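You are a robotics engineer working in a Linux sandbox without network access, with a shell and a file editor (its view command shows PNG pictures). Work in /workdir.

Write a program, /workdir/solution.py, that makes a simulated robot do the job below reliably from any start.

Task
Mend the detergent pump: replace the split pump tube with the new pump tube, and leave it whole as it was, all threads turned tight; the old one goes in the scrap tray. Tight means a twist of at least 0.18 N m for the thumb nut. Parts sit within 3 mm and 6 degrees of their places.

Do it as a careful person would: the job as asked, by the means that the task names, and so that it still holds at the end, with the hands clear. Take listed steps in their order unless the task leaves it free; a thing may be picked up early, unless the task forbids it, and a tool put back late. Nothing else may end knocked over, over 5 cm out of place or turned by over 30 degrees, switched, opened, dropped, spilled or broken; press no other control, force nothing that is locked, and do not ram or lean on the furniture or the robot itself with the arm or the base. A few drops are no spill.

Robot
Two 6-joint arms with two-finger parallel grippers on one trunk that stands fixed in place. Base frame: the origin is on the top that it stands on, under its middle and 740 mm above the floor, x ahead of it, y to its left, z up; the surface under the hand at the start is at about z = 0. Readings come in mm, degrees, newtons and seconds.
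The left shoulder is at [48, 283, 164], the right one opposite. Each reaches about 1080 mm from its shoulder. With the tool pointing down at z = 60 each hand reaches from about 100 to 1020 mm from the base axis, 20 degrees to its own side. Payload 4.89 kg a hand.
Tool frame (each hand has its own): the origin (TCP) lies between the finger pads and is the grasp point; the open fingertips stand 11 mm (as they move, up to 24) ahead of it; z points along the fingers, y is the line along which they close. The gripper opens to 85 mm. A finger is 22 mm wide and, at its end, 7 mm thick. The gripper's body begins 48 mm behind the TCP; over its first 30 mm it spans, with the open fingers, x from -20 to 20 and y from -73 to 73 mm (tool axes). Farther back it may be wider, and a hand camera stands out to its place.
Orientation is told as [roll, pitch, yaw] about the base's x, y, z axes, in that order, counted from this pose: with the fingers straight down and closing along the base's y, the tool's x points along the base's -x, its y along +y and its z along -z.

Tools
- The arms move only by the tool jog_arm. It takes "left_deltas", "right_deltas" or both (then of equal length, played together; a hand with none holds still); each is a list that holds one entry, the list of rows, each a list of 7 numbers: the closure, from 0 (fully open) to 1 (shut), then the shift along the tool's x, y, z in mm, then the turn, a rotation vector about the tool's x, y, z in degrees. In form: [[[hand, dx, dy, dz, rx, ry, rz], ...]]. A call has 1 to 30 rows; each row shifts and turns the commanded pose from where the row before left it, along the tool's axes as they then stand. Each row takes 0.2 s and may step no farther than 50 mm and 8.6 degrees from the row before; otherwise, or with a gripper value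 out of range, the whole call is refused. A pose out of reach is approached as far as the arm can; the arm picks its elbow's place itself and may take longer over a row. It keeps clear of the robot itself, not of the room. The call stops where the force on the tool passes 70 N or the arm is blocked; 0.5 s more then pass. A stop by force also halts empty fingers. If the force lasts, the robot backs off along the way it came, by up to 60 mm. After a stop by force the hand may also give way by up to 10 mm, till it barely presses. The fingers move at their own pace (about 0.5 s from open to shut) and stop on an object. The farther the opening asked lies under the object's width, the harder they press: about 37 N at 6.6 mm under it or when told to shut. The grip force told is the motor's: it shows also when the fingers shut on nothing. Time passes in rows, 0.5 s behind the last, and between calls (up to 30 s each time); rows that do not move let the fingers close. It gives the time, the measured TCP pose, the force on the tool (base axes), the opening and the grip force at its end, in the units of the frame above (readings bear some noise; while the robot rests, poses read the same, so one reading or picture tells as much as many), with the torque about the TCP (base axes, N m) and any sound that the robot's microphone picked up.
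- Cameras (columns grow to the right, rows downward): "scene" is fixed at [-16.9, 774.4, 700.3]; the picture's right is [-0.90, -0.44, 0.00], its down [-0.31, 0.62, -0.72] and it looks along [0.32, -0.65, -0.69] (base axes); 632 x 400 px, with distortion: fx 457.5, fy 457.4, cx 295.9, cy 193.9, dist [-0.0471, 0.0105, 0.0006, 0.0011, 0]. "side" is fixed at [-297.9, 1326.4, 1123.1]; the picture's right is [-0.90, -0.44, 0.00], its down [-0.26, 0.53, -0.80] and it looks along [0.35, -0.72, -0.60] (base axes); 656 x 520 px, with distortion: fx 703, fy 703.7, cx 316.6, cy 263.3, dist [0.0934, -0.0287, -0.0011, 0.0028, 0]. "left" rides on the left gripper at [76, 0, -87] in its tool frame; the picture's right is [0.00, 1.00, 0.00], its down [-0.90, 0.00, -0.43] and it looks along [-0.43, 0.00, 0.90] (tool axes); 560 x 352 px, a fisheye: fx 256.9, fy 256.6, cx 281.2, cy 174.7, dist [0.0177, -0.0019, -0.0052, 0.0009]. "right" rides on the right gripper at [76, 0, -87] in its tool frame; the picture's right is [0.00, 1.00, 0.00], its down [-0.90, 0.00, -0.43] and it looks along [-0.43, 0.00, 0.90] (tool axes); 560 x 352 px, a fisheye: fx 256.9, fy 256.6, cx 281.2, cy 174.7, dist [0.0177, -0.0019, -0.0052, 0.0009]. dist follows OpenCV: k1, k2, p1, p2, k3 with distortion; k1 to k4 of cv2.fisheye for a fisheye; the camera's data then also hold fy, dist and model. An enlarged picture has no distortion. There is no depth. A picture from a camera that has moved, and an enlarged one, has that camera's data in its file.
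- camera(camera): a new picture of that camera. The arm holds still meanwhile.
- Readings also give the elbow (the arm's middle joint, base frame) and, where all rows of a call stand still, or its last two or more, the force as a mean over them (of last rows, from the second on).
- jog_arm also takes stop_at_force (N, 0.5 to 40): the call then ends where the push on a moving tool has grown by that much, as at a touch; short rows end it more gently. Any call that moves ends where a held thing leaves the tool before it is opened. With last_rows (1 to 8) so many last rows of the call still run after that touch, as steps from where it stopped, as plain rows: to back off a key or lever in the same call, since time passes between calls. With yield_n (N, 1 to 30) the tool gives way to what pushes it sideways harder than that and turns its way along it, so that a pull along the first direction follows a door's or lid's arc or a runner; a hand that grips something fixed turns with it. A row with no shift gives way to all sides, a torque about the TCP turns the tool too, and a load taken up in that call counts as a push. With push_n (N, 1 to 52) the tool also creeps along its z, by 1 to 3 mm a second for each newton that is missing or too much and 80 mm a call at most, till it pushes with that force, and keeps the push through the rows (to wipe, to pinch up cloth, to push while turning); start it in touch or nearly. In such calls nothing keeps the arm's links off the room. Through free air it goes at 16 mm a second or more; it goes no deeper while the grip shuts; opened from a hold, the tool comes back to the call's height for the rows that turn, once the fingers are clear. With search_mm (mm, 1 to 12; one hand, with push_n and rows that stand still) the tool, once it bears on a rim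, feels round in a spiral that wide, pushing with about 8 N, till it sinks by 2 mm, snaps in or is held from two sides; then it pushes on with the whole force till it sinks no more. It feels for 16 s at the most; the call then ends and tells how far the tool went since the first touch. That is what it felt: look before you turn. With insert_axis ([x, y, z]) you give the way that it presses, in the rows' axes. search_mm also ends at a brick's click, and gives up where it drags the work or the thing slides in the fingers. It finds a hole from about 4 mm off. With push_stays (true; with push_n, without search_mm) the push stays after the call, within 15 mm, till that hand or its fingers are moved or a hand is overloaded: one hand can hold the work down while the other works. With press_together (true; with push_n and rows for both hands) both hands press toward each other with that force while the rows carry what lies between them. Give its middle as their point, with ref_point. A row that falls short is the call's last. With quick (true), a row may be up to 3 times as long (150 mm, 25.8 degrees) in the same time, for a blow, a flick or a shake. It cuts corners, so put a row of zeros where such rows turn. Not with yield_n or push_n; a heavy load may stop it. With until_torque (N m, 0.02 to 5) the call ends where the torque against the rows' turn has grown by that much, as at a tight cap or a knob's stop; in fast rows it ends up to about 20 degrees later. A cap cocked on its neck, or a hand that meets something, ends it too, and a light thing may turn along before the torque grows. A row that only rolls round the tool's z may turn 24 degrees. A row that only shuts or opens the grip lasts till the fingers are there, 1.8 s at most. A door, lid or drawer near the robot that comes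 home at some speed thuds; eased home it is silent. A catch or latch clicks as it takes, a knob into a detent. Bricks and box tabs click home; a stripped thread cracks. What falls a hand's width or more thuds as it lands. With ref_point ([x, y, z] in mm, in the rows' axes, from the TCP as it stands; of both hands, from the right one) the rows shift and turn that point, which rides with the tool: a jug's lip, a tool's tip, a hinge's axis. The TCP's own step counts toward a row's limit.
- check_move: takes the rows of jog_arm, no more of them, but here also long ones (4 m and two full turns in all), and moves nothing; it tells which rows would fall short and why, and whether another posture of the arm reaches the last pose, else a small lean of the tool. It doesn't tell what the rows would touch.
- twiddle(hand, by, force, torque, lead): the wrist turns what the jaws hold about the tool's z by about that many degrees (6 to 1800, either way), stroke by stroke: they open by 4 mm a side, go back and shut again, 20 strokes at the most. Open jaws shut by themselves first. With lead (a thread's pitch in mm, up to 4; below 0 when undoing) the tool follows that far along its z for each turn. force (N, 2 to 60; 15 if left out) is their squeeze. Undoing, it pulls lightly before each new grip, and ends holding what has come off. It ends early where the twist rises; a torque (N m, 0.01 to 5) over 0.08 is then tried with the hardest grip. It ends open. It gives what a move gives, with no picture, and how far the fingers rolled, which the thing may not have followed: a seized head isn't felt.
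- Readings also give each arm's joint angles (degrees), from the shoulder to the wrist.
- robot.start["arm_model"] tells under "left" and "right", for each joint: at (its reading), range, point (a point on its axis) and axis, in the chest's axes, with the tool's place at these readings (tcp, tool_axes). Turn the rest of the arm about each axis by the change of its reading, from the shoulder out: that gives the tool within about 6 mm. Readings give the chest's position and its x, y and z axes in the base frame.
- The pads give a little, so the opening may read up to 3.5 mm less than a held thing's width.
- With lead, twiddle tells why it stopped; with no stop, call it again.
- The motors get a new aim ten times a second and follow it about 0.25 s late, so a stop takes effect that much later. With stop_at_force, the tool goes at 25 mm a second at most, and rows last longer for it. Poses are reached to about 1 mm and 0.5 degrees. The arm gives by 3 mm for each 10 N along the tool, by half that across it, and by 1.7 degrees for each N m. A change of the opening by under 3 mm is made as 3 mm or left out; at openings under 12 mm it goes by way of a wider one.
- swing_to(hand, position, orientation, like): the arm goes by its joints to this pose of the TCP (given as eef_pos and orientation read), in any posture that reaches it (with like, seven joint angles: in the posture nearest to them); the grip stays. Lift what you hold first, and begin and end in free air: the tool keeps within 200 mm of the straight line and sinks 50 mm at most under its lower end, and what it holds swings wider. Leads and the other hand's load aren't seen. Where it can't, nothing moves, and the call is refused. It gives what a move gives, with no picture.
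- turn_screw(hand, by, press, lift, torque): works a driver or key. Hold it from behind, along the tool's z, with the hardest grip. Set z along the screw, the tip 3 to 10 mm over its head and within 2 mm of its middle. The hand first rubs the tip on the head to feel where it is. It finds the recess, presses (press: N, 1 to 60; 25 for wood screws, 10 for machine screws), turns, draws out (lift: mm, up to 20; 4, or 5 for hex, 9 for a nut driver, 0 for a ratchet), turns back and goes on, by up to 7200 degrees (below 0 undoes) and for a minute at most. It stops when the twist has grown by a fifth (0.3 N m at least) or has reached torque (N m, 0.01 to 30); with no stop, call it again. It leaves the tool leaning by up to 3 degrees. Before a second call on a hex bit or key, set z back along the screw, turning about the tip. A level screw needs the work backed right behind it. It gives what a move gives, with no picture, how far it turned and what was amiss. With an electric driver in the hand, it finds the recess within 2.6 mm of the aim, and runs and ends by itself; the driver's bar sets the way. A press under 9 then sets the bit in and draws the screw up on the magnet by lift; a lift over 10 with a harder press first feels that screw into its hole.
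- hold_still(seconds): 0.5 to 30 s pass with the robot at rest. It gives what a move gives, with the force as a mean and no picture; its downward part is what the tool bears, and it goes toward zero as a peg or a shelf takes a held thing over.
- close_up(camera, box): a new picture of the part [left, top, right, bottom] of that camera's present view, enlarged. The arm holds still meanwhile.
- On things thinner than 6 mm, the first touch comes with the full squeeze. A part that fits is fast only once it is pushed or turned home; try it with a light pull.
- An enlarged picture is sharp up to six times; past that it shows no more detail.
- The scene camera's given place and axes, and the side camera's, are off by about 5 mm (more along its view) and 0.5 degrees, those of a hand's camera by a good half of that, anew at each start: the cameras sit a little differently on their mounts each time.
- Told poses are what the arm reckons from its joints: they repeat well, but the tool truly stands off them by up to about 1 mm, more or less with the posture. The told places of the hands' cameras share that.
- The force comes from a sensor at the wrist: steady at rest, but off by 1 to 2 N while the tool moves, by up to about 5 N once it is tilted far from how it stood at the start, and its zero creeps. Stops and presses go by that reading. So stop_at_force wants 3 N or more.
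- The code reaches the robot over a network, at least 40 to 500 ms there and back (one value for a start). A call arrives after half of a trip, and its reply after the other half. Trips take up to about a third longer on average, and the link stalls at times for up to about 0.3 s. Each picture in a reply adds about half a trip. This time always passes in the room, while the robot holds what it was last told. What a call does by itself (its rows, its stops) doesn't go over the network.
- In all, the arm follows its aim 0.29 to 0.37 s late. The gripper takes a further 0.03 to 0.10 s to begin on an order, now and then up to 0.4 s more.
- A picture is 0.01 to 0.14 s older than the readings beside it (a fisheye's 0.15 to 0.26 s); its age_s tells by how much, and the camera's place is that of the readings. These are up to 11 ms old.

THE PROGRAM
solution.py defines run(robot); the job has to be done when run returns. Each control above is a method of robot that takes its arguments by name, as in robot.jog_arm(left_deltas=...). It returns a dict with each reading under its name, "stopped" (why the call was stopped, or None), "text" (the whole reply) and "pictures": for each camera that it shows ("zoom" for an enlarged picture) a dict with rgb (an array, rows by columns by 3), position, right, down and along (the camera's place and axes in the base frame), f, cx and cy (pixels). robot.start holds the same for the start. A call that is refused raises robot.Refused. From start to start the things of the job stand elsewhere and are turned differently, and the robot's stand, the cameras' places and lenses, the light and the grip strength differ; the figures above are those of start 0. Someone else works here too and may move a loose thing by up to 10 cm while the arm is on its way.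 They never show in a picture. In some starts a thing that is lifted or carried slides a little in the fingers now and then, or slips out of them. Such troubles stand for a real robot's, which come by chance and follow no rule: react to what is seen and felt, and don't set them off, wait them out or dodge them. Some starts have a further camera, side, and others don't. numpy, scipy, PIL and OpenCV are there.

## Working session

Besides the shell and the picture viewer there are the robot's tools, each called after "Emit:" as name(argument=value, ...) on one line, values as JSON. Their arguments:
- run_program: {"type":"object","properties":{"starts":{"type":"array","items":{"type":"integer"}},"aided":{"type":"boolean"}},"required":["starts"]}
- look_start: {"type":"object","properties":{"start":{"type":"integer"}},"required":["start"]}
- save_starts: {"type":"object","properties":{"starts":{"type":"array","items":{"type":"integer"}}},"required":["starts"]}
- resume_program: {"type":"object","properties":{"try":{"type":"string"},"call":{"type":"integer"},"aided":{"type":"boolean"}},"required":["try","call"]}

Start 0 reads:
time: 0.0
left_eef_pos: [586.4, 239.6, 264.6]
left_orientation: [0.0, 0.0, 0.0]
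left_wrist_force: [0.0, 0.0, 0.0]
left_moment: [0.0, 0.0, 0.0]
left_grip_width: 85.1
left_grip_force: 0.1
left_joint angles: [5.0, 7.6, 0.0, 94.0, 101.6, 90.0, 5.0]
left_elbow: [115.0, 408.0, 585.1]
right_eef_pos: [528.3, -188.9, 322.2]
right_orientation: [0.0, 0.0, 0.0]
right_wrist_force: [0.0, 0.0, 0.0]
right_moment: [0.0, 0.0, 0.0]
right_grip_width: 85.1
right_grip_force: 0.0
right_joint angles: [11.4, 1.8, 0.0, 91.8, 93.5, 90.0, 11.4]
right_elbow: [72.0, -410.0, 589.1]
chest position: [-0.1, 0.0, 163.8]
chest axes: [[1.0, 0.0, 0.0], [0.0, 1.0, 0.0], [0.0, 0.0, 1.0]]
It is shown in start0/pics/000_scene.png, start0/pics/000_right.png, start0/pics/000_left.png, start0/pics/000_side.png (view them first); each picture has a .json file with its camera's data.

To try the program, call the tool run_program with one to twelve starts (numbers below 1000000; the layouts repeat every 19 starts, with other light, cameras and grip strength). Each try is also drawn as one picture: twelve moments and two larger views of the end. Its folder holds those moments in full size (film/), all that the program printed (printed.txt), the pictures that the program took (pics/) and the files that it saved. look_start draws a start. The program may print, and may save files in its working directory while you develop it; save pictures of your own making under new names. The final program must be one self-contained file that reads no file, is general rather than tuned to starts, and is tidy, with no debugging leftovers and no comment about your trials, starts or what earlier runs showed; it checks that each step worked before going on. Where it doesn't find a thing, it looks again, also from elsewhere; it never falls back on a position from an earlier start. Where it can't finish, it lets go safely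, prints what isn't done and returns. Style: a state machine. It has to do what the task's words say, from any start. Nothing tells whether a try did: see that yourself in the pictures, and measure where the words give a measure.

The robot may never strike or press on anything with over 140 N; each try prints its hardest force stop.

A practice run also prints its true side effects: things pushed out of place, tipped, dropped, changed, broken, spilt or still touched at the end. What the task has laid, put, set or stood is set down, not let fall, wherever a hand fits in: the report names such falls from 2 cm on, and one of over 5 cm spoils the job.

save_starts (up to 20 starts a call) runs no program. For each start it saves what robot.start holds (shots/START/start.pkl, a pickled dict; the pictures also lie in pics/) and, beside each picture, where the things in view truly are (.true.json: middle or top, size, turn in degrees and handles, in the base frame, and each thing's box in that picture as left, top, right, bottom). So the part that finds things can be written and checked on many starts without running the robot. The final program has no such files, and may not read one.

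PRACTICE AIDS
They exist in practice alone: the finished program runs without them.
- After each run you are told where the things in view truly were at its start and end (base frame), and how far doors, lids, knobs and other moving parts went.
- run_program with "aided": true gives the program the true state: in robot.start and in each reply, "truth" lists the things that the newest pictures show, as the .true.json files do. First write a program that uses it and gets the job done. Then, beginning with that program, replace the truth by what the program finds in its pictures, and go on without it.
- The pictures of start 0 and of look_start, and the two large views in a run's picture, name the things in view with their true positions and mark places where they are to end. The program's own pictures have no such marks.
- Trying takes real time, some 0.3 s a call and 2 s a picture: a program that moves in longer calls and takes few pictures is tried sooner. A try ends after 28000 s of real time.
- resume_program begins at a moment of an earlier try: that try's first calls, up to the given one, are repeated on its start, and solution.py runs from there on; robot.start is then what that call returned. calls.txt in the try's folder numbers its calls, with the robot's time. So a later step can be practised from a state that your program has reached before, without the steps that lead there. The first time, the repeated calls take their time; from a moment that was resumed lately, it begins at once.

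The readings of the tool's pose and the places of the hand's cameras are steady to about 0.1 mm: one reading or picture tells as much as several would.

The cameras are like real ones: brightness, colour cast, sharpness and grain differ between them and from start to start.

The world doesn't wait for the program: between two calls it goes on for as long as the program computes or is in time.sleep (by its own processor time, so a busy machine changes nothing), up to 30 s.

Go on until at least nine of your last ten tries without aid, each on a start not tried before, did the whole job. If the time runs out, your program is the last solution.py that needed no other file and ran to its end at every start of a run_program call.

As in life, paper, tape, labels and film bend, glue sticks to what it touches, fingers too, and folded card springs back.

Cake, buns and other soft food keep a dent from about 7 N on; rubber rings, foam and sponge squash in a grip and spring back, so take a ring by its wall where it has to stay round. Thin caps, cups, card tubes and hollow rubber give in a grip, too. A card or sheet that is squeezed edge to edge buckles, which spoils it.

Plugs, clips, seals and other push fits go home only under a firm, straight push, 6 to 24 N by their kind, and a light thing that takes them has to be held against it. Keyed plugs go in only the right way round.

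```bash
cd /workdir && ls -laR . | head -50 && cat start0/pics/*.json
```

```text
.:
total 16
drwxr-xr-x  4 agent agent 4096 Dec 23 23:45 .
drwxr-xr-x 22 root  root  4096 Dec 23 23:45 ..
drwxr-xr-x  2 agent agent 4096 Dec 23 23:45 pics
drwxr-xr-x  3 agent agent 4096 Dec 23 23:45 start0

./pics:
total 8
drwxr-xr-x 2 agent agent 4096 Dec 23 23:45 .
drwxr-xr-x 4 agent agent 4096 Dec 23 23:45 ..

./start0:
total 12
drwxr-xr-x 3 agent agent 4096 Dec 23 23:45 .
drwxr-xr-x 4 agent agent 4096 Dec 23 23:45 ..
drwxr-xr-x 2 agent agent 4096 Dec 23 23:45 pics

./start0/pics:
total 1360
drwxr-xr-x 2 agent agent   4096 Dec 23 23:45 .
drwxr-xr-x 3 agent agent   4096 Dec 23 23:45 ..
-rw-r--r-- 1 agent agent    270 Jan  1  1970 000_left.json
-rw-r--r-- 1 agent agent 307457 Jan  1  1970 000_left.png
-rw-r--r-- 1 agent agent    269 Jan  1  1970 000_right.json
-rw-r--r-- 1 agent agent 228088 Jan  1  1970 000_right.png
-rw-r--r-- 1 agent agent    274 Jan  1  1970 000_scene.json
-rw-r--r-- 1 agent agent 321716 Jan  1  1970 000_scene.png
-rw-r--r-- 1 agent agent    278 Jan  1  1970 000_side.json
-rw-r--r-- 1 agent agent 501166 Jan  1  1970 000_side.png
{"position": [510.2, 239.0, 351.5], "right": [0.0006, 1.0, 0.0002], "down": [0.9022, -0.0007, 0.4313], "along": [0.4313, -0.0001, -0.9022], "f": 256.9, "cx": 281.2, "cy": 174.7, "fy": 256.6, "dist": [0.0177, -0.0019, -0.0052, 0.0009], "model": "fisheye", "age_s": 0.207}{"position": [451.5, -188.9, 408.1], "right": [0.0008, 1.0, 0.001], "down": [0.9026, -0.0011, 0.4305], "along": [0.4306, 0.0005, -0.9026], "f": 256.9, "cx": 281.2, "cy": 174.7, "fy": 256.6, "dist": [0.0177, -0.0019, -0.0052, 0.0009], "model": "fisheye", "age_s": 0.226}{"position": [-16.9, 774.4, 700.3], "right": [-0.8971, -0.4418, 0.0], "down": [-0.3051, 0.6196, -0.7232], "along":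 [0.3195, -0.6488, -0.6907], "f": 457.5, "cx": 295.9, "cy": 193.9, "fy": 457.4, "dist": [-0.0471, 0.0105, 0.0006, 0.0011, 0], "model": "radial", "age_s": 0.114}{"position": [-297.9, 1326.4, 1123.1], "right": [-0.8971, -0.4419, 0.0], "down": [-0.2632, 0.5344, -0.8032], "along": [0.3549, -0.7205, -0.5957], "f": 703.0, "cx": 316.6, "cy": 263.3, "fy": 703.7, "dist": [0.0934, -0.0287, -0.0011, 0.0028, 0], "model": "radial", "age_s": 0.118}
```

View /workdir/start0/pics/000_scene.png

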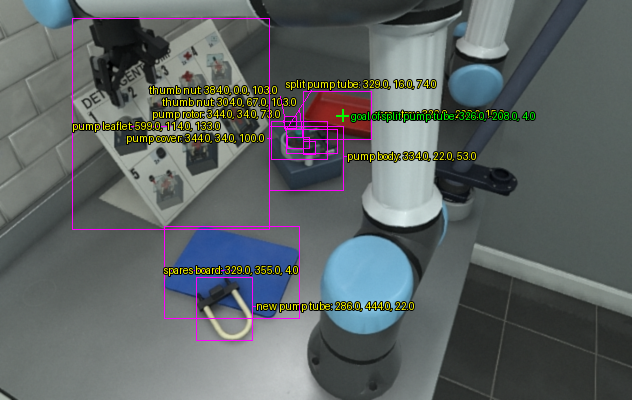

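View /workdir/start0/pics/000_right.png

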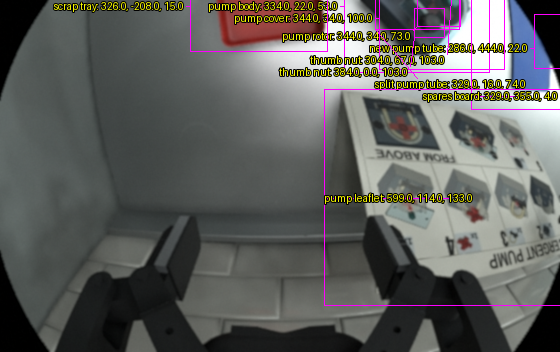

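View /workdir/start0/pics/000_left.png

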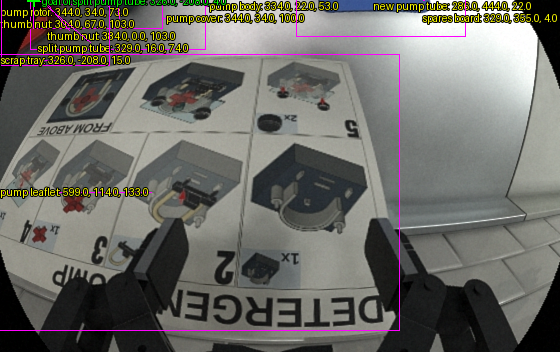

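View /workdir/start0/pics/000_side.png

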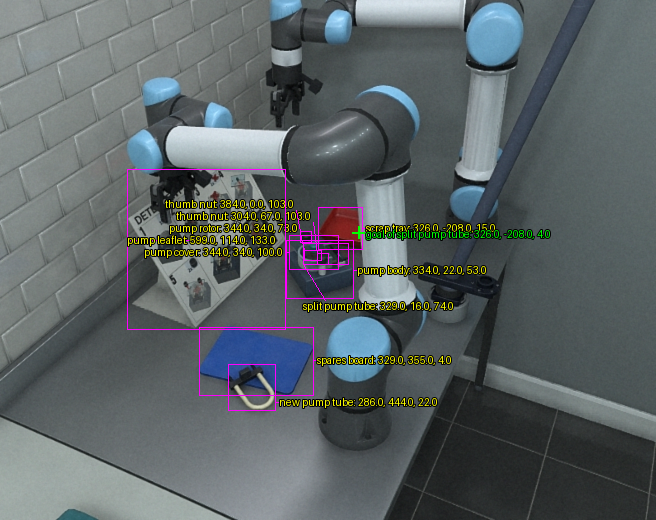

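Emit:
save_starts(starts=[0,1,2,3,4,5,6,7,8,9,10,11,12,13,14,15,16,17,18,19])

```text
shots/0: start.pkl, pics/000_scene.true.json, pics/000_right.true.json, pics/000_left.true.json, pics/000_side.true.json
shots/1: start.pkl, pics/000_scene.true.json, pics/000_right.true.json, pics/000_left.true.json, pics/000_side.true.json
shots/2: start.pkl, pics/000_scene.true.json, pics/000_right.true.json, pics/000_left.true.json, pics/000_side.true.json
shots/3: start.pkl, pics/000_scene.true.json, pics/000_right.true.json, pics/000_left.true.json, pics/000_side.true.json
shots/4: start.pkl, pics/000_scene.true.json, pics/000_right.true.json, pics/000_left.true.json, pics/000_side.true.json
shots/5: start.pkl, pics/000_scene.true.json, pics/000_right.true.json, pics/000_left.true.json, pics/000_side.true.json
shots/6: start.pkl, pics/000_scene.true.json, pics/000_right.true.json, pics/000_left.true.json, pics/000_side.true.json
shots/7: start.pkl, pics/000_scene.true.json, pics/000_right.true.json, pics/000_left.true.json, pics/000_side.true.json
shots/8: start.pkl, pics/000_scene.true.json, pics/000_right.true.json, pics/000_left.true.json, pics/000_side.true.json
shots/9: start.pkl, pics/000_scene.true.json, pics/000_right.true.json, pics/000_left.true.json, pics/000_side.true.json
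shots/10: start.pkl, pics/000_scene.true.json, pics/000_right.true.json, pics/000_left.true.json, pics/000_side.true.json
shots/11: start.pkl, pics/000_scene.true.json, pics/000_right.true.json, pics/000_left.true.json, pics/000_side.true.json
shots/12: start.pkl, pics/000_scene.true.json, pics/000_right.true.json, pics/000_left.true.json, pics/000_side.true.json
shots/13: start.pkl, pics/000_scene.true.json, pics/000_right.true.json, pics/000_left.true.json, pics/000_side.true.json
shots/14: start.pkl, pics/000_scene.true.json, pics/000_right.true.json, pics/000_left.true.json, pics/000_side.true.json
shots/15: start.pkl, pics/000_scene.true.json, pics/000_right.true.json, pics/000_left.true.json, pics/000_side.true.json
shots/16: start.pkl, pics/000_scene.true.json, pics/000_right.true.json, pics/000_left.true.json, pics/000_side.true.json
shots/17: start.pkl, pics/000_scene.true.json, pics/000_right.true.json, pics/000_left.true.json, pics/000_side.true.json
shots/18: start.pkl, pics/000_scene.true.json, pics/000_right.true.json, pics/000_left.true.json, pics/000_side.true.json
shots/19: start.pkl, pics/000_scene.true.json, pics/000_right.true.json, pics/000_left.true.json, pics/000_side.true.json
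```

```bash
cd /workdir && ls shots/0 shots/0/pics && cat shots/0/pics/000_scene.true.json | python3 -m json.tool | head -300; python3 -c "
import pickle
s=pickle.load(open('shots/0/start.pkl','rb'))
for k,v in s.items():
    if k!='pictures': print(k,':',v)
for k,v in s['pictures'].items():
    print(k,{a:(b if a!='rgb' else b.shape) for a,b in v.items()})
"; nproc; free -g; python3 -c "import cv2, scipy, numpy, sys; print(cv2.__version__, scipy.__version__, numpy.__version__, sys.version)"; pip list 2>/dev/null
```

```text
shots/0:
pics
start.pkl

shots/0/pics:
000_left.json
000_left.png
000_left.true.json
000_right.json
000_right.png
000_right.true.json
000_scene.json
000_scene.png
000_scene.true.json
000_side.json
000_side.png
000_side.true.json
{
    "time_s": 0.0,
    "things": [
        {
            "name": "pump body",
            "centre": [
                334.0,
                22.0,
                53.0
            ],
            "size": [
                134.0,
                130.0,
                105.0
            ],
            "yaw": -40.0,
            "tilt": 0,
            "foot_top_z": [
                0.0,
                105.0
            ],
            "box": [
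                269,
                126,
                343,
                190
            ]
        },
        {
            "name": "new pump tube",
            "centre": [
                286.0,
                444.0,
                22.0
            ],
            "size": [
                80.0,
                116.0,
                35.0
            ],
            "yaw": 59.0,
            "tilt": 8,
            "foot_top_z": [
                -5.0,
                50.0
            ],
            "box": [
                196,
                277,
                252,
                340
            ]
        },
        {
            "name": "pump rotor",
            "centre": [
                344.0,
                34.0,
                73.0
            ],
            "size": [
                60.0,
                60.0,
                29.0
            ],
            "yaw": -40.0,
            "tilt": 0,
            "foot_top_z": [
                58.0,
                87.0
            ],
            "box": [
                287,
                137,
                309,
                148
            ]
        },
        {
            "name": "pump cover",
            "centre": [
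                344.0,
                34.0,
                100.0
            ],
            "size": [
                128.0,
                84.0,
                22.0
            ],
            "yaw": -40.0,
            "tilt": 0,
            "foot_top_z": [
                89.0,
                111.0
            ],
            "box": [
                271,
                121,
                327,
                159
            ]
        },
        {
            "name": "thumb nut",
            "centre": [
                304.0,
                67.0,
                103.0
            ],
            "size": [
                27.0,
                26.0,
                18.0
            ],
            "yaw": -40.0,
            "tilt": 0,
            "foot_top_z": [
                94.0,
                112.0
            ],
            "box": [
                303,
                141,
                315,
                154
            ]
        },
        {
            "name": "thumb nut",
            "centre": [
                384.0,
                0.0,
                103.0
            ],
            "size": [
                27.0,
                26.0,
                18.0
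            ],
            "yaw": -40.0,
            "tilt": 0,
            "foot_top_z": [
                94.0,
                112.0
            ],
            "box": [
                284,
                116,
                296,
                128
            ]
        },
        {
            "name": "split pump tube",
            "centre": [
                329.0,
                16.0,
                74.0
            ],
            "size": [
                80.0,
                116.0,
                35.0
            ],
            "yaw": -40.0,
            "tilt": 1,
            "foot_top_z": [
                56.0,
                92.0
            ],
            "box": [
                286,
                129,
                337,
                153
            ]
        },
        {
            "name": "scrap",
            "top": [
                326.0,
                -208.0,
                4.0
            ],
            "size": [
                138.0,
                178.0
            ],
            "yaw": -83.0
        },
        {
            "name": "pump leaflet",
            "centre": [
                599.0,
                114.0,
                133.0
            ],
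            "size": [
                420.0,
                193.0,
                265.0
            ],
            "yaw": -92.0,
            "tilt": 0,
            "foot_top_z": [
                0.0,
                265.0
            ],
            "box": [
                72,
                18,
                269,
                229
            ]
        },
        {
            "name": "scrap tray",
            "centre": [
                326.0,
                -208.0,
                15.0
            ],
            "size": [
                150.0,
                190.0,
                30.0
            ],
            "yaw": -83.0,
            "tilt": 0,
            "foot_top_z": [
                0.0,
                30.0
            ],
            "box": [
                303,
                91,
                371,
                139
            ]
        },
        {
            "name": "spares board",
            "centre": [
                329.0,
                355.0,
                4.0
            ],
            "size": [
                160.0,
                220.0,
                8.0
            ],
            "yaw": -82.0,
            "tilt": 0,
            "foot_top_z": [
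                0.0,
                8.0
            ],
            "box": [
                164,
                226,
                299,
                318
            ]
        }
    ]
}
stopped : None
text : time: 0.0
left_eef_pos: [586.4, 239.6, 264.6]
left_orientation: [0.0, 0.0, 0.0]
left_wrist_force: [0.0, 0.0, 0.0]
left_moment: [0.0, 0.0, 0.0]
left_grip_width: 85.1
left_grip_force: 0.1
left_joint angles: [5.0, 7.6, 0.0, 94.0, 101.6, 90.0, 5.0]
left_elbow: [115.0, 408.0, 585.1]
right_eef_pos: [528.3, -188.9, 322.2]
right_orientation: [0.0, 0.0, 0.0]
right_wrist_force: [0.0, 0.0, 0.0]
right_moment: [0.0, 0.0, 0.0]
right_grip_width: 85.1
right_grip_force: 0.0
right_joint angles: [11.4, 1.8, 0.0, 91.8, 93.5, 90.0, 11.4]
right_elbow: [72.0, -410.0, 589.1]
chest position: [-0.1, 0.0, 163.8]
chest axes: [[1.0, 0.0, 0.0], [0.0, 1.0, 0.0], [0.0, 0.0, 1.0]]
time : 0.0
left_eef_pos : [586.4, 239.6, 264.6]
left_orientation : [0.0, 0.0, 0.0]
left_wrist_force : [0.0, 0.0, 0.0]
left_moment : [0.0, 0.0, 0.0]
left_grip_width : 85.1
left_grip_force : 0.1
left_joint angles : [5.0, 7.6, 0.0, 94.0, 101.6, 90.0, 5.0]
left_elbow : [115.0, 408.0, 585.1]
right_eef_pos : [528.3, -188.9, 322.2]
right_orientation : [0.0, 0.0, 0.0]
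right_wrist_force : [0.0, 0.0, 0.0]
right_moment : [0.0, 0.0, 0.0]
right_grip_width : 85.1
right_grip_force : 0.0
right_joint angles : [11.4, 1.8, 0.0, 91.8, 93.5, 90.0, 11.4]
right_elbow : [72.0, -410.0, 589.1]
chest position : [-0.1, 0.0, 163.8]
chest axes : [[1.0, 0.0, 0.0], [0.0, 1.0, 0.0], [0.0, 0.0, 1.0]]
arm_model : {'left': {'at': [4.97, 7.56, 0.0, 94.03, 101.62, 89.98, 4.98], 'range': [[-170.0, 170.0], [-95.0, 112.0], [0.0, 0.0], [2.0, 164.0], [-66.0, 273.0], [-170.0, 170.0], [-175.0, 175.0]], 'point': [[60.0, 420.0, 0.0], [48.0, 282.5, 0.0], [48.0, 282.5, 0.0], [115.1, 408.2, 421.3], [497.7, 374.9, 342.6], [486.7, 248.4, 342.6], [586.3, 239.7, 242.6]], 'axis': [[0.0, 0.0, -1.0], [0.0866, 0.9962, 0.0], [0.0, 0.0, 0.0], [0.0866, 0.9962, 0.0], [-0.0866, -0.9962, 0.0], [0.9962, -0.0866, 0.0005], [-0.0005, 0.0004, 1.0]], 'slides': [False, False, False, False, False, False, False], 'tcp': [586.4, 239.6, 100.6], 'tool_axes': [[-1.0, -0.0002, -0.0005], [-0.0002, 1.0, -0.0004], [0.0005, -0.0004, -1.0]]}, 'right': {'at': [11.39, 1.82, 0.0, 91.75, 93.55, 89.95, 11.38], 'range': [[-170.0, 170.0], [-95.0, 112.0], [0.0, 0.0], [2.0, 164.0], [-66.0, 273.0], [-170.0, 170.0], [-175.0, 175.0]], 'point': [[60.0, -420.0, 0.0], [32.8, -284.7, 0.0], [32.8, -284.7, 0.0], [71.9, -410.5, 424.8], [455.4, -333.2, 400.4], [430.3, -208.7, 400.4], [528.3, -188.9, 300.3]], 'axis': [[0.0, 0.0, 1.0], [-0.1974, 0.9803, 0.0], [0.0, 0.0, 0.0], [-0.1974, 0.9803, 0.0], [0.1974, -0.9803, 0.0], [-0.9803, -0.1974, 0.0005], [-0.0007, 0.0007, -1.0]], 'slides': [False, False, False, False, False, False, False], 'tcp': [528.2, -188.8, 158.3], 'tool_axes': [[-1.0, -0.0001, 0.0007], [-0.0001, 1.0, 0.0007], [-0.0007, 0.0007, -1.0]]}}
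scene {'position': array([-16.9, 774.4, 700.3]), 'right': array([-0.8971, -0.4418,  0.    ]), 'down': array([-0.3051,  0.6196, -0.7232]), 'along': array([ 0.3195, -0.6488, -0.6907]), 'f': 457.5, 'cx': 295.9, 'cy': 193.9, 'fy': 457.4, 'dist': array([-0.0471,  0.0105,  0.0006,  0.0011,  0.    ]), 'model': 'radial', 'age_s': 0.114, 'rgb': (400, 632, 3)}
right {'position': array([ 451.5, -188.9,  408.1]), 'right': array([8.e-04, 1.e+00, 1.e-03]), 'down': array([ 0.9026, -0.0011,  0.4305]), 'along': array([ 4.306e-01,  5.000e-04, -9.026e-01]), 'f': 256.9, 'cx': 281.2, 'cy': 174.7, 'fy': 256.6, 'dist': array([ 0.0177, -0.0019, -0.0052,  0.0009]), 'model': 'fisheye', 'age_s': 0.226, 'rgb': (352, 560, 3)}
left {'position': array([510.2, 239. , 351.5]), 'right': array([6.e-04, 1.e+00, 2.e-04]), 'down': array([ 9.022e-01, -7.000e-04,  4.313e-01]), 'along': array([ 4.313e-01, -1.000e-04, -9.022e-01]), 'f': 256.9, 'cx': 281.2, 'cy': 174.7, 'fy': 256.6, 'dist': array([ 0.0177, -0.0019, -0.0052,  0.0009]), 'model': 'fisheye', 'age_s': 0.207, 'rgb': (352, 560, 3)}
side {'position': array([-297.9, 1326.4, 1123.1]), 'right': array([-0.8971, -0.4419,  0.    ]), 'down': array([-0.2632,  0.5344, -0.8032]), 'along': array([ 0.3549, -0.7205, -0.5957]), 'f': 703.0, 'cx': 316.6, 'cy': 263.3, 'fy': 703.7, 'dist': array([ 0.0934, -0.0287, -0.0011,  0.0028,  0.    ]), 'model': 'radial', 'age_s': 0.118, 'rgb': (520, 656, 3)}
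2
               total        used        free      shared  buff/cache   available
Mem:               3           0           3           0           0           3
Swap:              0           0           0
4.12.0 1.16.1 2.3.5 3.13.15 (main, Aug  5 2026, 12:25:43) [GCC 15.3.0]
```

```bash
cd /workdir && cat > show.py <<'E'
import pickle, json, glob
for i in range(20):
    s=pickle.load(open(f'shots/{i}/start.pkl','rb'))
    th={}
    for f in glob.glob(f'shots/{i}/pics/*.true.json'):
        for t in json.load(open(f))['things']:
            th[(t['name'],tuple(t.get('centre',t.get('top'))))]=t
    print('---',i,s['left_eef_pos'],s['right_eef_pos'],s['left_orientation'],s['right_orientation'],s['chest position'],list(s['pictures']),s['pictures']['scene']['position'],s['pictures']['scene']['rgb'].shape, s['pictures']['left']['f'])
    for k in sorted(th):
        t=th[k]
        if k[0]=='scrap': continue
        print('   ',k[0].ljust(16),k[1],t['size'],t['yaw'],t.get('tilt'),t.get('foot_top_z'), t.get('handles',''))
E
python3 show.py
```

```text
--- 0 [586.4, 239.6, 264.6] [528.3, -188.9, 322.2] [0.0, 0.0, 0.0] [0.0, 0.0, 0.0] [-0.1, 0.0, 163.8] ['scene', 'right', 'left', 'side'] [-16.9 774.4 700.3] (400, 632, 3) 256.9
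    new pump tube    (286.0, 444.0, 22.0) [80.0, 116.0, 35.0] 59.0 8 [-5.0, 50.0] 
    pump body        (334.0, 22.0, 53.0) [134.0, 130.0, 105.0] -40.0 0 [0.0, 105.0] 
    pump cover       (344.0, 34.0, 100.0) [128.0, 84.0, 22.0] -40.0 0 [89.0, 111.0] 
    pump leaflet     (599.0, 114.0, 133.0) [420.0, 193.0, 265.0] -92.0 0 [0.0, 265.0] 
    pump rotor       (344.0, 34.0, 73.0) [60.0, 60.0, 29.0] -40.0 0 [58.0, 87.0] 
    scrap tray       (326.0, -208.0, 15.0) [150.0, 190.0, 30.0] -83.0 0 [0.0, 30.0] 
    spares board     (329.0, 355.0, 4.0) [160.0, 220.0, 8.0] -82.0 0 [0.0, 8.0] 
    split pump tube  (329.0, 16.0, 74.0) [80.0, 116.0, 35.0] -40.0 1 [56.0, 92.0] 
    thumb nut        (304.0, 67.0, 103.0) [27.0, 26.0, 18.0] -40.0 0 [94.0, 112.0] 
    thumb nut        (384.0, 0.0, 103.0) [27.0, 26.0, 18.0] -40.0 0 [94.0, 112.0] 
--- 1 [502.6, 250.3, 269.6] [526.4, -194.3, 273.2] [-0.1, -0.1, 0.0] [0.0, 0.1, 0.0] [0.2, -0.1, 164.0] ['scene', 'right', 'left', 'side'] [-108.   954.6  930. ] (400, 632, 3) 256.9
    new pump tube    (320.0, 354.0, 24.0) [80.0, 116.0, 35.0] 104.0 1 [6.0, 42.0] 
    pump body        (340.0, 33.0, 53.0) [134.0, 130.0, 105.0] -117.0 0 [0.0, 105.0] 
    pump cover       (354.0, 26.0, 100.0) [128.0, 84.0, 22.0] -117.0 0 [89.0, 111.0] 
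    pump leaflet     (593.0, 177.0, 133.0) [420.0, 193.0, 265.0] -84.0 0 [0.0, 265.0] 
    pump rotor       (354.0, 26.0, 73.0) [60.0, 60.0, 29.0] -117.0 0 [58.0, 87.0] 
    scrap tray       (384.0, -215.0, 15.0) [150.0, 190.0, 30.0] -75.0 0 [0.0, 30.0] 
    spares board     (322.0, 329.0, 4.0) [160.0, 220.0, 8.0] -81.0 0 [0.0, 8.0] 
    split pump tube  (333.0, 37.0, 74.0) [80.0, 116.0, 35.0] -117.0 1 [56.0, 92.0] 
    thumb nut        (330.0, -21.0, 103.0) [27.0, 26.0, 18.0] -117.0 0 [94.0, 112.0] 
    thumb nut        (377.0, 72.0, 103.0) [27.0, 26.0, 18.0] -117.0 0 [94.0, 112.0] 
--- 2 [482.1, 287.8, 367.3] [515.1, -221.7, 363.3] [0.0, -0.2, 0.1] [0.0, 0.0, 0.0] [-0.1, 0.1, 164.1] ['scene', 'right', 'left', 'side'] [-31.2 764.9 655.4] (400, 632, 3) 256.9
    new pump tube    (315.0, 391.0, 24.0) [80.0, 116.0, 35.0] -5.0 1 [6.0, 42.0] 
    pump body        (328.0, 63.0, 53.0) [134.0, 130.0, 105.0] -96.0 0 [0.0, 105.0] 
    pump cover       (343.0, 61.0, 100.0) [128.0, 84.0, 22.0] -96.0 0 [89.0, 111.0] 
    pump leaflet     (575.0, 73.0, 133.0) [420.0, 193.0, 265.0] -89.0 0 [0.0, 265.0] 
    pump rotor       (343.0, 61.0, 73.0) [60.0, 60.0, 29.0] -96.0 0 [58.0, 87.0] 
    scrap tray       (343.0, -217.0, 15.0) [150.0, 190.0, 30.0] -97.0 0 [0.0, 30.0] 
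    spares board     (340.0, 341.0, 4.0) [160.0, 220.0, 8.0] -86.0 0 [0.0, 8.0] 
    split pump tube  (320.0, 63.0, 74.0) [80.0, 116.0, 35.0] -96.0 1 [56.0, 92.0] 
    thumb nut        (338.0, 9.0, 103.0) [27.0, 26.0, 18.0] -96.0 0 [94.0, 112.0] 
    thumb nut        (348.0, 113.0, 103.0) [27.0, 26.0, 18.0] -96.0 0 [94.0, 112.0] 
--- 3 [554.1, 495.5, 338.7] [473.3, 32.8, 310.8] [0.0, 0.0, 0.0] [0.0, 0.0, 0.1] [-0.1, 0.1, 163.9] ['scene', 'right', 'left', 'side'] [-92.7  -3.1 843.5] (400, 632, 3) 256.9
    new pump tube    (324.0, 357.0, 24.0) [80.0, 116.0, 35.0] 142.0 1 [6.0, 42.0] 
    pump body        (235.0, 147.0, 53.0) [134.0, 130.0, 105.0] -139.0 0 [0.0, 105.0] 
    pump cover       (245.0, 136.0, 100.0) [128.0, 84.0, 22.0] -139.0 0 [89.0, 111.0] 
    pump leaflet     (574.0, 9.0, 133.0) [420.0, 193.0, 265.0] -92.0 0 [0.0, 265.0] 
    pump rotor       (245.0, 136.0, 73.0) [60.0, 60.0, 29.0] -139.0 0 [58.0, 87.0] 
    scrap tray       (322.0, -148.0, 15.0) [150.0, 190.0, 30.0] -112.0 0 [0.0, 30.0] 
    spares board     (320.0, 346.0, 4.0) [160.0, 220.0, 8.0] -91.0 0 [0.0, 8.0] 
    split pump tube  (230.0, 154.0, 74.0) [80.0, 116.0, 35.0] -139.0 1 [56.0, 92.0] 
    thumb nut        (206.0, 102.0, 103.0) [27.0, 26.0, 18.0] -139.0 0 [94.0, 112.0] 
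    thumb nut        (284.0, 170.0, 103.0) [27.0, 26.0, 18.0] -139.0 0 [94.0, 112.0] 
--- 4 [641.6, 84.6, 280.4] [475.2, -485.2, 278.3] [0.0, 0.0, 0.0] [0.0, 0.0, 0.0] [-0.1, -0.0, 163.9] ['scene', 'right', 'left', 'side'] [  62.3 -496.5  946.5] (400, 632, 3) 256.9
    new pump tube    (281.0, 304.0, 24.0) [80.0, 116.0, 35.0] -162.0 1 [6.0, 42.0] 
    pump body        (359.0, -92.0, 53.0) [134.0, 130.0, 105.0] -123.0 0 [0.0, 105.0] 
    pump cover       (372.0, -100.0, 100.0) [128.0, 84.0, 22.0] -123.0 0 [89.0, 111.0] 
    pump leaflet     (583.0, -42.0, 133.0) [420.0, 193.0, 265.0] -93.0 0 [0.0, 265.0] 
    pump rotor       (372.0, -100.0, 73.0) [60.0, 60.0, 29.0] -123.0 0 [58.0, 87.0] 
    scrap tray       (315.0, -281.0, 15.0) [150.0, 190.0, 30.0] -93.0 0 [0.0, 30.0] 
    split pump tube  (352.0, -87.0, 74.0) [80.0, 116.0, 35.0] -123.0 1 [56.0, 92.0] 
    thumb nut        (344.0, -143.0, 103.0) [27.0, 26.0, 18.0] -123.0 0 [94.0, 112.0] 
    thumb nut        (400.0, -56.0, 103.0) [27.0, 26.0, 18.0] -123.0 0 [94.0, 112.0] 
--- 5 [545.4, 131.9, 332.7] [616.1, -261.4, 282.5] [0.0, 0.0, 0.0] [0.0, 0.0, 0.0] [-0.0, -0.0, 164.0] ['scene', 'right', 'left', 'side'] [606.3 706.3 761.1] (400, 632, 3) 256.9
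    new pump tube    (270.0, 354.0, 24.0) [80.0, 116.0, 35.0] 176.0 1 [6.0, 42.0] 
    pump body        (319.0, -7.0, 53.0) [134.0, 130.0, 105.0] -96.0 0 [0.0, 105.0] 
    pump cover       (334.0, -9.0, 100.0) [128.0, 84.0, 22.0] -96.0 0 [89.0, 111.0] 
    pump leaflet     (585.0, 34.0, 133.0) [420.0, 193.0, 265.0] -83.0 0 [0.0, 265.0] 
    pump rotor       (334.0, -9.0, 73.0) [60.0, 60.0, 29.0] -96.0 0 [58.0, 87.0] 
    scrap tray       (339.0, -188.0, 15.0) [150.0, 190.0, 30.0] -85.0 0 [0.0, 30.0] 
    split pump tube  (311.0, -6.0, 74.0) [80.0, 116.0, 35.0] -96.0 1 [56.0, 92.0] 
    thumb nut        (329.0, -61.0, 103.0) [27.0, 26.0, 18.0] -96.0 0 [94.0, 112.0] 
    thumb nut        (340.0, 43.0, 103.0) [27.0, 26.0, 18.0] -96.0 0 [94.0, 112.0] 
--- 6 [520.9, 369.7, 341.5] [557.1, -66.2, 288.8] [0.0, 0.0, 0.0] [0.1, 0.0, 0.0] [-0.0, -0.1, 164.1] ['scene', 'right', 'left', 'side'] [125.3 706.9 774.9] (400, 632, 3) 256.9
    new pump tube    (211.0, 372.0, 24.0) [80.0, 116.0, 35.0] -132.0 1 [6.0, 42.0] 
    pump body        (329.0, 114.0, 53.0) [134.0, 130.0, 105.0] -100.0 0 [0.0, 105.0] 
    pump cover       (344.0, 112.0, 100.0) [128.0, 84.0, 22.0] -100.0 0 [89.0, 111.0] 
    pump leaflet     (527.0, 61.0, 133.0) [420.0, 193.0, 265.0] -91.0 0 [0.0, 265.0] 
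    pump rotor       (344.0, 112.0, 73.0) [60.0, 60.0, 29.0] -100.0 0 [58.0, 87.0] 
    scrap tray       (299.0, -241.0, 15.0) [150.0, 190.0, 30.0] -80.0 0 [0.0, 30.0] 
    spares board     (273.0, 323.0, 4.0) [160.0, 220.0, 8.0] -80.0 0 [0.0, 8.0] 
    split pump tube  (321.0, 116.0, 74.0) [80.0, 116.0, 35.0] -100.0 1 [56.0, 92.0] 
    thumb nut        (335.0, 60.0, 103.0) [27.0, 26.0, 18.0] -100.0 0 [94.0, 112.0] 
    thumb nut        (353.0, 163.0, 103.0) [27.0, 26.0, 18.0] -100.0 0 [94.0, 112.0] 
--- 7 [580.4, 446.3, 306.0] [559.2, -38.8, 286.0] [0.0, 0.0, -0.1] [0.0, 0.1, 0.0] [-0.0, -0.1, 164.0] ['scene', 'right', 'left', 'side'] [ 85.1 774.4 766.1] (400, 632, 3) 256.9
    new pump tube    (230.0, 361.0, 24.0) [80.0, 116.0, 35.0] -119.0 1 [6.0, 42.0] 
    pump body        (261.0, 111.0, 53.0) [134.0, 130.0, 105.0] -90.0 0 [0.0, 105.0] 
    pump cover       (276.0, 111.0, 100.0) [128.0, 84.0, 22.0] -90.0 0 [89.0, 111.0] 
    pump leaflet     (608.0, 70.0, 133.0) [420.0, 193.0, 265.0] -90.0 0 [0.0, 265.0] 
    pump rotor       (276.0, 111.0, 73.0) [60.0, 60.0, 29.0] -90.0 0 [58.0, 87.0] 
    scrap tray       (334.0, -213.0, 15.0) [150.0, 190.0, 30.0] -116.0 0 [0.0, 30.0] 
    spares board     (332.0, 361.0, 4.0) [160.0, 220.0, 8.0] -93.0 0 [0.0, 8.0] 
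    split pump tube  (252.0, 111.0, 74.0) [80.0, 116.0, 35.0] -90.0 1 [56.0, 92.0] 
    thumb nut        (276.0, 59.0, 103.0) [27.0, 26.0, 18.0] -90.0 0 [94.0, 112.0] 
    thumb nut        (276.0, 163.0, 103.0) [27.0, 26.0, 18.0] -90.0 0 [94.0, 112.0] 
--- 8 [519.3, 212.2, 293.5] [507.7, -239.2, 337.0] [0.0, 0.0, 0.0] [0.0, 0.0, 0.0] [-0.2, 0.0, 163.9] ['scene', 'right', 'left', 'side'] [ -5.8 690.8 701.5] (400, 632, 3) 256.9
    new pump tube    (288.0, 363.0, 24.0) [80.0, 116.0, 35.0] -97.0 1 [6.0, 42.0] 
    pump body        (357.0, 39.0, 53.0) [134.0, 130.0, 105.0] -113.0 0 [0.0, 105.0] 
    pump cover       (370.0, 34.0, 100.0) [128.0, 84.0, 22.0] -113.0 0 [89.0, 111.0] 
    pump leaflet     (590.0, 59.0, 133.0) [420.0, 193.0, 265.0] -90.0 0 [0.0, 265.0] 
    pump rotor       (370.0, 34.0, 73.0) [60.0, 60.0, 29.0] -113.0 0 [58.0, 87.0] 
    scrap tray       (320.0, -231.0, 15.0) [150.0, 190.0, 30.0] -94.0 0 [0.0, 30.0] 
    spares board     (330.0, 381.0, 4.0) [160.0, 220.0, 8.0] -88.0 0 [0.0, 8.0] 
    split pump tube  (349.0, 43.0, 74.0) [80.0, 116.0, 35.0] -113.0 1 [56.0, 92.0] 
    thumb nut        (350.0, -14.0, 103.0) [27.0, 26.0, 18.0] -113.0 0 [94.0, 112.0] 
    thumb nut        (390.0, 82.0, 103.0) [27.0, 26.0, 18.0] -113.0 0 [94.0, 112.0] 
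--- 9 [465.6, 508.4, 266.8] [473.8, -26.2, 357.0] [0.0, 0.1, 0.1] [0.0, 0.0, 0.0] [0.0, 0.1, 164.0] ['scene', 'right', 'left', 'side'] [ 29.8 837.4 701.1] (400, 632, 3) 256.9
    new pump tube    (239.0, 437.0, 24.0) [80.0, 116.0, 35.0] -42.0 1 [6.0, 43.0] 
    pump body        (261.0, 145.0, 53.0) [134.0, 130.0, 105.0] -97.0 0 [0.0, 105.0] 
    pump cover       (276.0, 143.0, 100.0) [128.0, 84.0, 22.0] -97.0 0 [89.0, 111.0] 
    pump leaflet     (597.0, 204.0, 133.0) [420.0, 193.0, 265.0] -87.0 0 [0.0, 265.0] 
    pump rotor       (276.0, 143.0, 73.0) [60.0, 60.0, 29.0] -97.0 0 [58.0, 87.0] 
    scrap tray       (324.0, -144.0, 15.0) [150.0, 190.0, 30.0] -81.0 0 [0.0, 30.0] 
    spares board     (322.0, 370.0, 4.0) [160.0, 220.0, 8.0] -101.0 0 [0.0, 8.0] 
    split pump tube  (253.0, 146.0, 74.0) [80.0, 116.0, 35.0] -97.0 1 [56.0, 92.0] 
    thumb nut        (270.0, 91.0, 103.0) [27.0, 26.0, 18.0] -97.0 0 [94.0, 112.0] 
    thumb nut        (282.0, 195.0, 103.0) [27.0, 26.0, 18.0] -97.0 0 [94.0, 112.0] 
--- 10 [551.9, 98.9, 325.5] [502.7, -368.1, 296.2] [0.2, 0.0, 0.1] [0.0, 0.0, 0.1] [-0.0, 0.0, 163.9] ['scene', 'right', 'left', 'side'] [171.1 725.3 743.1] (400, 632, 3) 256.9
    new pump tube    (284.0, 341.0, 24.0) [80.0, 116.0, 35.0] 65.0 1 [6.0, 42.0] 
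    pump body        (258.0, -43.0, 53.0) [134.0, 130.0, 105.0] -62.0 0 [0.0, 105.0] 
    pump cover       (271.0, -36.0, 100.0) [128.0, 84.0, 22.0] -62.0 0 [89.0, 111.0] 
    pump leaflet     (613.0, 48.0, 133.0) [420.0, 193.0, 265.0] -87.0 0 [0.0, 265.0] 
    pump rotor       (271.0, -36.0, 73.0) [60.0, 60.0, 29.0] -62.0 0 [58.0, 87.0] 
    scrap tray       (316.0, -272.0, 15.0) [150.0, 190.0, 30.0] -61.0 0 [0.0, 30.0] 
    split pump tube  (250.0, -47.0, 74.0) [80.0, 116.0, 35.0] -62.0 1 [56.0, 92.0] 
    thumb nut        (247.0, 10.0, 103.0) [27.0, 26.0, 18.0] -62.0 0 [94.0, 112.0] 
    thumb nut        (295.0, -83.0, 103.0) [27.0, 26.0, 18.0] -62.0 0 [94.0, 112.0] 
--- 11 [544.3, 135.4, 339.3] [520.2, -210.2, 343.5] [0.0, -0.1, 0.0] [0.0, -0.1, 0.0] [-0.0, 0.1, 164.0] ['scene', 'right', 'left', 'side'] [355.3 711.2 826.5] (400, 632, 3) 256.9
    new pump tube    (276.0, 406.0, 24.0) [80.0, 116.0, 35.0] -112.0 1 [6.0, 42.0] 
    pump body        (359.0, 1.0, 53.0) [134.0, 130.0, 105.0] -113.0 0 [0.0, 105.0] 
    pump cover       (373.0, -4.0, 100.0) [128.0, 84.0, 22.0] -113.0 0 [89.0, 111.0] 
    pump leaflet     (581.0, 14.0, 133.0) [420.0, 193.0, 265.0] -83.0 0 [0.0, 265.0] 
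    pump rotor       (373.0, -4.0, 73.0) [60.0, 60.0, 29.0] -113.0 0 [58.0, 87.0] 
    scrap tray       (319.0, -229.0, 15.0) [150.0, 190.0, 30.0] -118.0 0 [0.0, 30.0] 
    split pump tube  (351.0, 5.0, 74.0) [80.0, 116.0, 35.0] -113.0 1 [56.0, 92.0] 
    thumb nut        (353.0, -53.0, 103.0) [27.0, 26.0, 18.0] -113.0 0 [94.0, 112.0] 
    thumb nut        (393.0, 44.0, 103.0) [27.0, 26.0, 18.0] -113.0 0 [94.0, 112.0] 
--- 12 [591.5, 222.2, 276.5] [513.9, -224.0, 310.9] [0.0, 0.1, 0.0] [0.0, 0.0, 0.1] [-0.0, 0.1, 164.0] ['scene', 'right', 'left', 'side'] [-74.4 788.8 629.6] (400, 632, 3) 256.9
    new pump tube    (258.0, 414.0, 24.0) [80.0, 116.0, 35.0] 1.0 1 [6.0, 42.0] 
    pump body        (291.0, 10.0, 53.0) [134.0, 130.0, 105.0] -67.0 0 [0.0, 105.0] 
    pump cover       (304.0, 15.0, 100.0) [128.0, 84.0, 22.0] -67.0 0 [89.0, 111.0] 
    pump leaflet     (590.0, 137.0, 133.0) [420.0, 193.0, 265.0] -99.0 0 [0.0, 265.0] 
    pump rotor       (304.0, 15.0, 73.0) [60.0, 60.0, 29.0] -67.0 0 [58.0, 87.0] 
    scrap tray       (382.0, -222.0, 15.0) [150.0, 190.0, 30.0] -61.0 0 [0.0, 30.0] 
    spares board     (328.0, 392.0, 4.0) [160.0, 220.0, 8.0] -86.0 0 [0.0, 8.0] 
    split pump tube  (283.0, 6.0, 74.0) [80.0, 116.0, 35.0] -67.0 1 [56.0, 92.0] 
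    thumb nut        (284.0, 63.0, 103.0) [27.0, 26.0, 18.0] -67.0 0 [94.0, 112.0] 
    thumb nut        (325.0, -32.0, 103.0) [27.0, 26.0, 18.0] -67.0 0 [94.0, 112.0] 
--- 13 [573.3, 189.5, 286.5] [481.6, -287.6, 337.4] [-0.1, -0.1, 0.1] [0.1, -0.1, 0.0] [-0.0, 0.1, 164.0] ['scene', 'right', 'left', 'side'] [  26.5 -413.9  854.4] (400, 632, 3) 256.9
    new pump tube    (265.0, 389.0, 24.0) [80.0, 116.0, 35.0] -45.0 1 [6.0, 42.0] 
    pump body        (313.0, 8.0, 53.0) [134.0, 130.0, 105.0] -111.0 0 [0.0, 105.0] 
    pump cover       (327.0, 3.0, 100.0) [128.0, 84.0, 22.0] -111.0 0 [89.0, 111.0] 
    pump leaflet     (592.0, 150.0, 133.0) [420.0, 193.0, 265.0] -92.0 0 [0.0, 265.0] 
    pump rotor       (327.0, 3.0, 73.0) [60.0, 60.0, 29.0] -111.0 0 [58.0, 87.0] 
    scrap tray       (318.0, -188.0, 15.0) [150.0, 190.0, 30.0] -80.0 0 [0.0, 30.0] 
    spares board     (331.0, 340.0, 4.0) [160.0, 220.0, 8.0] -102.0 0 [0.0, 8.0] 
    split pump tube  (305.0, 11.0, 74.0) [80.0, 116.0, 35.0] -111.0 1 [56.0, 92.0] 
    thumb nut        (308.0, -46.0, 103.0) [27.0, 26.0, 18.0] -111.0 0 [94.0, 112.0] 
    thumb nut        (346.0, 51.0, 103.0) [27.0, 26.0, 18.0] -111.0 0 [94.0, 112.0] 
--- 14 [600.9, 201.8, 330.1] [507.4, -311.6, 282.0] [0.0, 0.0, 0.0] [0.0, 0.0, 0.0] [0.2, -0.0, 164.0] ['scene', 'right', 'left', 'side'] [107.1 785.5 705.8] (400, 632, 3) 256.9
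    new pump tube    (291.0, 364.0, 24.0) [80.0, 116.0, 35.0] 6.0 1 [6.0, 42.0] 
    pump body        (248.0, -12.0, 53.0) [134.0, 130.0, 105.0] -122.0 0 [0.0, 105.0] 
    pump cover       (261.0, -20.0, 100.0) [128.0, 84.0, 22.0] -122.0 0 [89.0, 111.0] 
    pump leaflet     (591.0, 132.0, 133.0) [420.0, 193.0, 265.0] -92.0 0 [0.0, 265.0] 
    pump rotor       (261.0, -20.0, 73.0) [60.0, 60.0, 29.0] -122.0 0 [58.0, 87.0] 
    scrap tray       (398.0, -242.0, 15.0) [150.0, 190.0, 30.0] -120.0 0 [0.0, 30.0] 
    split pump tube  (241.0, -8.0, 74.0) [80.0, 116.0, 35.0] -122.0 1 [56.0, 92.0] 
    thumb nut        (233.0, -64.0, 103.0) [27.0, 26.0, 18.0] -122.0 0 [94.0, 112.0] 
    thumb nut        (289.0, 23.0, 103.0) [27.0, 26.0, 18.0] -122.0 0 [94.0, 112.0] 
--- 15 [522.8, 281.5, 304.3] [547.9, -120.6, 276.9] [0.0, 0.1, -0.1] [0.0, 0.0, 0.0] [-0.0, 0.1, 164.0] ['scene', 'right', 'left', 'side'] [-48.4 773.2 675.3] (400, 632, 3) 256.9
    new pump tube    (241.0, 419.0, 24.0) [80.0, 116.0, 35.0] -36.0 1 [6.0, 42.0] 
    pump body        (307.0, 92.0, 53.0) [134.0, 130.0, 105.0] -113.0 0 [0.0, 105.0] 
    pump cover       (321.0, 86.0, 100.0) [128.0, 84.0, 22.0] -113.0 0 [89.0, 111.0] 
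    pump leaflet     (599.0, 17.0, 133.0) [420.0, 193.0, 265.0] -99.0 0 [0.0, 265.0] 
    pump rotor       (321.0, 86.0, 73.0) [60.0, 60.0, 29.0] -113.0 0 [58.0, 87.0] 
    scrap tray       (323.0, -205.0, 15.0) [150.0, 190.0, 30.0] -65.0 0 [0.0, 30.0] 
    spares board     (326.0, 369.0, 4.0) [160.0, 220.0, 8.0] -89.0 0 [0.0, 8.0] 
    split pump tube  (299.0, 96.0, 74.0) [80.0, 116.0, 35.0] -113.0 1 [56.0, 92.0] 
    thumb nut        (301.0, 38.0, 103.0) [27.0, 26.0, 18.0] -113.0 0 [94.0, 112.0] 
    thumb nut        (341.0, 134.0, 103.0) [27.0, 26.0, 18.0] -113.0 0 [94.0, 112.0] 
--- 16 [615.6, 274.8, 288.0] [538.8, -156.2, 275.0] [0.0, 0.0, 0.0] [0.0, 0.0, 0.0] [-0.1, 0.0, 164.0] ['scene', 'right', 'left', 'side'] [ -20.1 1016.1  862.9] (400, 632, 3) 256.9
    new pump tube    (295.0, 368.0, 24.0) [80.0, 116.0, 35.0] -173.0 1 [6.0, 42.0] 
    pump body        (326.0, 71.0, 53.0) [134.0, 130.0, 105.0] -103.0 0 [0.0, 105.0] 
    pump cover       (341.0, 67.0, 100.0) [128.0, 84.0, 22.0] -103.0 0 [89.0, 111.0] 
    pump leaflet     (609.0, 71.0, 133.0) [420.0, 193.0, 265.0] -92.0 0 [0.0, 265.0] 
    pump rotor       (341.0, 67.0, 73.0) [60.0, 60.0, 29.0] -103.0 0 [58.0, 87.0] 
    scrap tray       (341.0, -237.0, 15.0) [150.0, 190.0, 30.0] -98.0 0 [0.0, 30.0] 
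    spares board     (328.0, 358.0, 4.0) [160.0, 220.0, 8.0] -78.0 0 [0.0, 8.0] 
    split pump tube  (318.0, 73.0, 74.0) [80.0, 116.0, 35.0] -103.0 1 [56.0, 92.0] 
    thumb nut        (329.0, 17.0, 103.0) [27.0, 26.0, 18.0] -103.0 0 [94.0, 112.0] 
    thumb nut        (353.0, 118.0, 103.0) [27.0, 26.0, 18.0] -103.0 0 [94.0, 112.0] 
--- 17 [634.7, 468.3, 269.3] [560.1, -40.5, 312.7] [0.0, 0.0, 0.0] [0.0, 0.0, 0.0] [-0.1, -0.0, 164.1] ['scene', 'right', 'left', 'side'] [ 103.7 1304.7 1331.6] (400, 632, 3) 256.9
    new pump tube    (329.0, 449.0, 22.0) [80.0, 116.0, 35.0] -155.0 7 [-3.0, 48.0] 
    pump body        (293.0, 140.0, 53.0) [134.0, 130.0, 105.0] -107.0 0 [0.0, 105.0] 
    pump cover       (308.0, 135.0, 100.0) [128.0, 84.0, 22.0] -107.0 0 [89.0, 111.0] 
    pump leaflet     (597.0, 102.0, 133.0) [420.0, 193.0, 265.0] -87.0 0 [0.0, 265.0] 
    pump rotor       (308.0, 135.0, 73.0) [60.0, 60.0, 29.0] -107.0 0 [58.0, 87.0] 
    scrap tray       (339.0, -195.0, 15.0) [150.0, 190.0, 30.0] -68.0 0 [0.0, 30.0] 
    spares board     (326.0, 355.0, 4.0) [160.0, 220.0, 8.0] -88.0 0 [0.0, 8.0] 
    split pump tube  (285.0, 142.0, 74.0) [80.0, 116.0, 35.0] -107.0 1 [56.0, 92.0] 
    thumb nut        (293.0, 86.0, 103.0) [27.0, 26.0, 18.0] -107.0 0 [94.0, 112.0] 
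    thumb nut        (323.0, 185.0, 103.0) [27.0, 26.0, 18.0] -107.0 0 [94.0, 112.0] 
--- 18 [462.7, 107.4, 371.5] [484.4, -282.6, 356.2] [0.0, 0.0, 0.0] [0.0, 0.0, 0.0] [0.1, 0.2, 164.1] ['scene', 'right', 'left', 'side'] [   4.7 -385.1  924.1] (400, 632, 3) 256.9
    new pump tube    (209.0, 411.0, 24.0) [80.0, 116.0, 35.0] -17.0 1 [5.0, 43.0] 
    pump body        (298.0, 0.0, 53.0) [134.0, 130.0, 105.0] -104.0 0 [0.0, 105.0] 
    pump cover       (313.0, -4.0, 100.0) [128.0, 84.0, 22.0] -104.0 0 [89.0, 111.0] 
    pump leaflet     (538.0, 146.0, 133.0) [420.0, 193.0, 265.0] -84.0 0 [0.0, 265.0] 
    pump rotor       (313.0, -4.0, 73.0) [60.0, 60.0, 29.0] -104.0 0 [58.0, 87.0] 
    scrap tray       (354.0, -198.0, 15.0) [150.0, 190.0, 30.0] -96.0 0 [0.0, 30.0] 
    split pump tube  (290.0, 2.0, 74.0) [80.0, 116.0, 35.0] -104.0 1 [56.0, 92.0] 
    thumb nut        (300.0, -54.0, 103.0) [27.0, 26.0, 18.0] -104.0 0 [94.0, 112.0] 
    thumb nut        (325.0, 47.0, 103.0) [27.0, 26.0, 18.0] -104.0 0 [94.0, 112.0] 
--- 19 [539.8, 152.5, 270.8] [562.5, -257.1, 270.3] [0.0, 0.0, 0.0] [0.0, 0.0, 0.0] [0.1, 0.2, 163.9] ['scene', 'right', 'left', 'side'] [ 12.9 762.2 745.2] (400, 632, 3) 256.9
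    new pump tube    (286.0, 444.0, 22.0) [80.0, 116.0, 35.0] 59.0 8 [-5.0, 50.0] 
    pump body        (334.0, 22.0, 53.0) [134.0, 130.0, 105.0] -40.0 0 [0.0, 105.0] 
    pump cover       (344.0, 34.0, 100.0) [128.0, 84.0, 22.0] -40.0 0 [89.0, 111.0] 
    pump leaflet     (599.0, 114.0, 133.0) [420.0, 193.0, 265.0] -92.0 0 [0.0, 265.0] 
    pump rotor       (344.0, 34.0, 73.0) [60.0, 60.0, 29.0] -40.0 0 [58.0, 87.0] 
    scrap tray       (326.0, -208.0, 15.0) [150.0, 190.0, 30.0] -83.0 0 [0.0, 30.0] 
    spares board     (329.0, 355.0, 4.0) [160.0, 220.0, 8.0] -82.0 0 [0.0, 8.0] 
    split pump tube  (329.0, 16.0, 74.0) [80.0, 116.0, 35.0] -40.0 1 [56.0, 92.0] 
    thumb nut        (304.0, 67.0, 103.0) [27.0, 26.0, 18.0] -40.0 0 [94.0, 112.0] 
    thumb nut        (384.0, 0.0, 103.0) [27.0, 26.0, 18.0] -40.0 0 [94.0, 112.0] 
```

```bash
cd /workdir && mkdir -p v && python3 -c "
import pickle,numpy as np,cv2
for part in range(2):
    ims=[]
    for i in range(part*9,part*9+9):
        s=pickle.load(open(f'shots/{i}/start.pkl','rb'))
        im=cv2.resize(s['pictures']['scene']['rgb'],(632,400)).copy()
        cv2.putText(im,str(i),(5,25),0,1,(255,255,0),2)
        ims.append(im)
    cv2.imwrite(f'v/scenes{part}.png',np.vstack([np.hstack(ims[j*3:j*3+3]) for j in range(3)])[:,:,::-1])
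"
```

```text
(no output)
```

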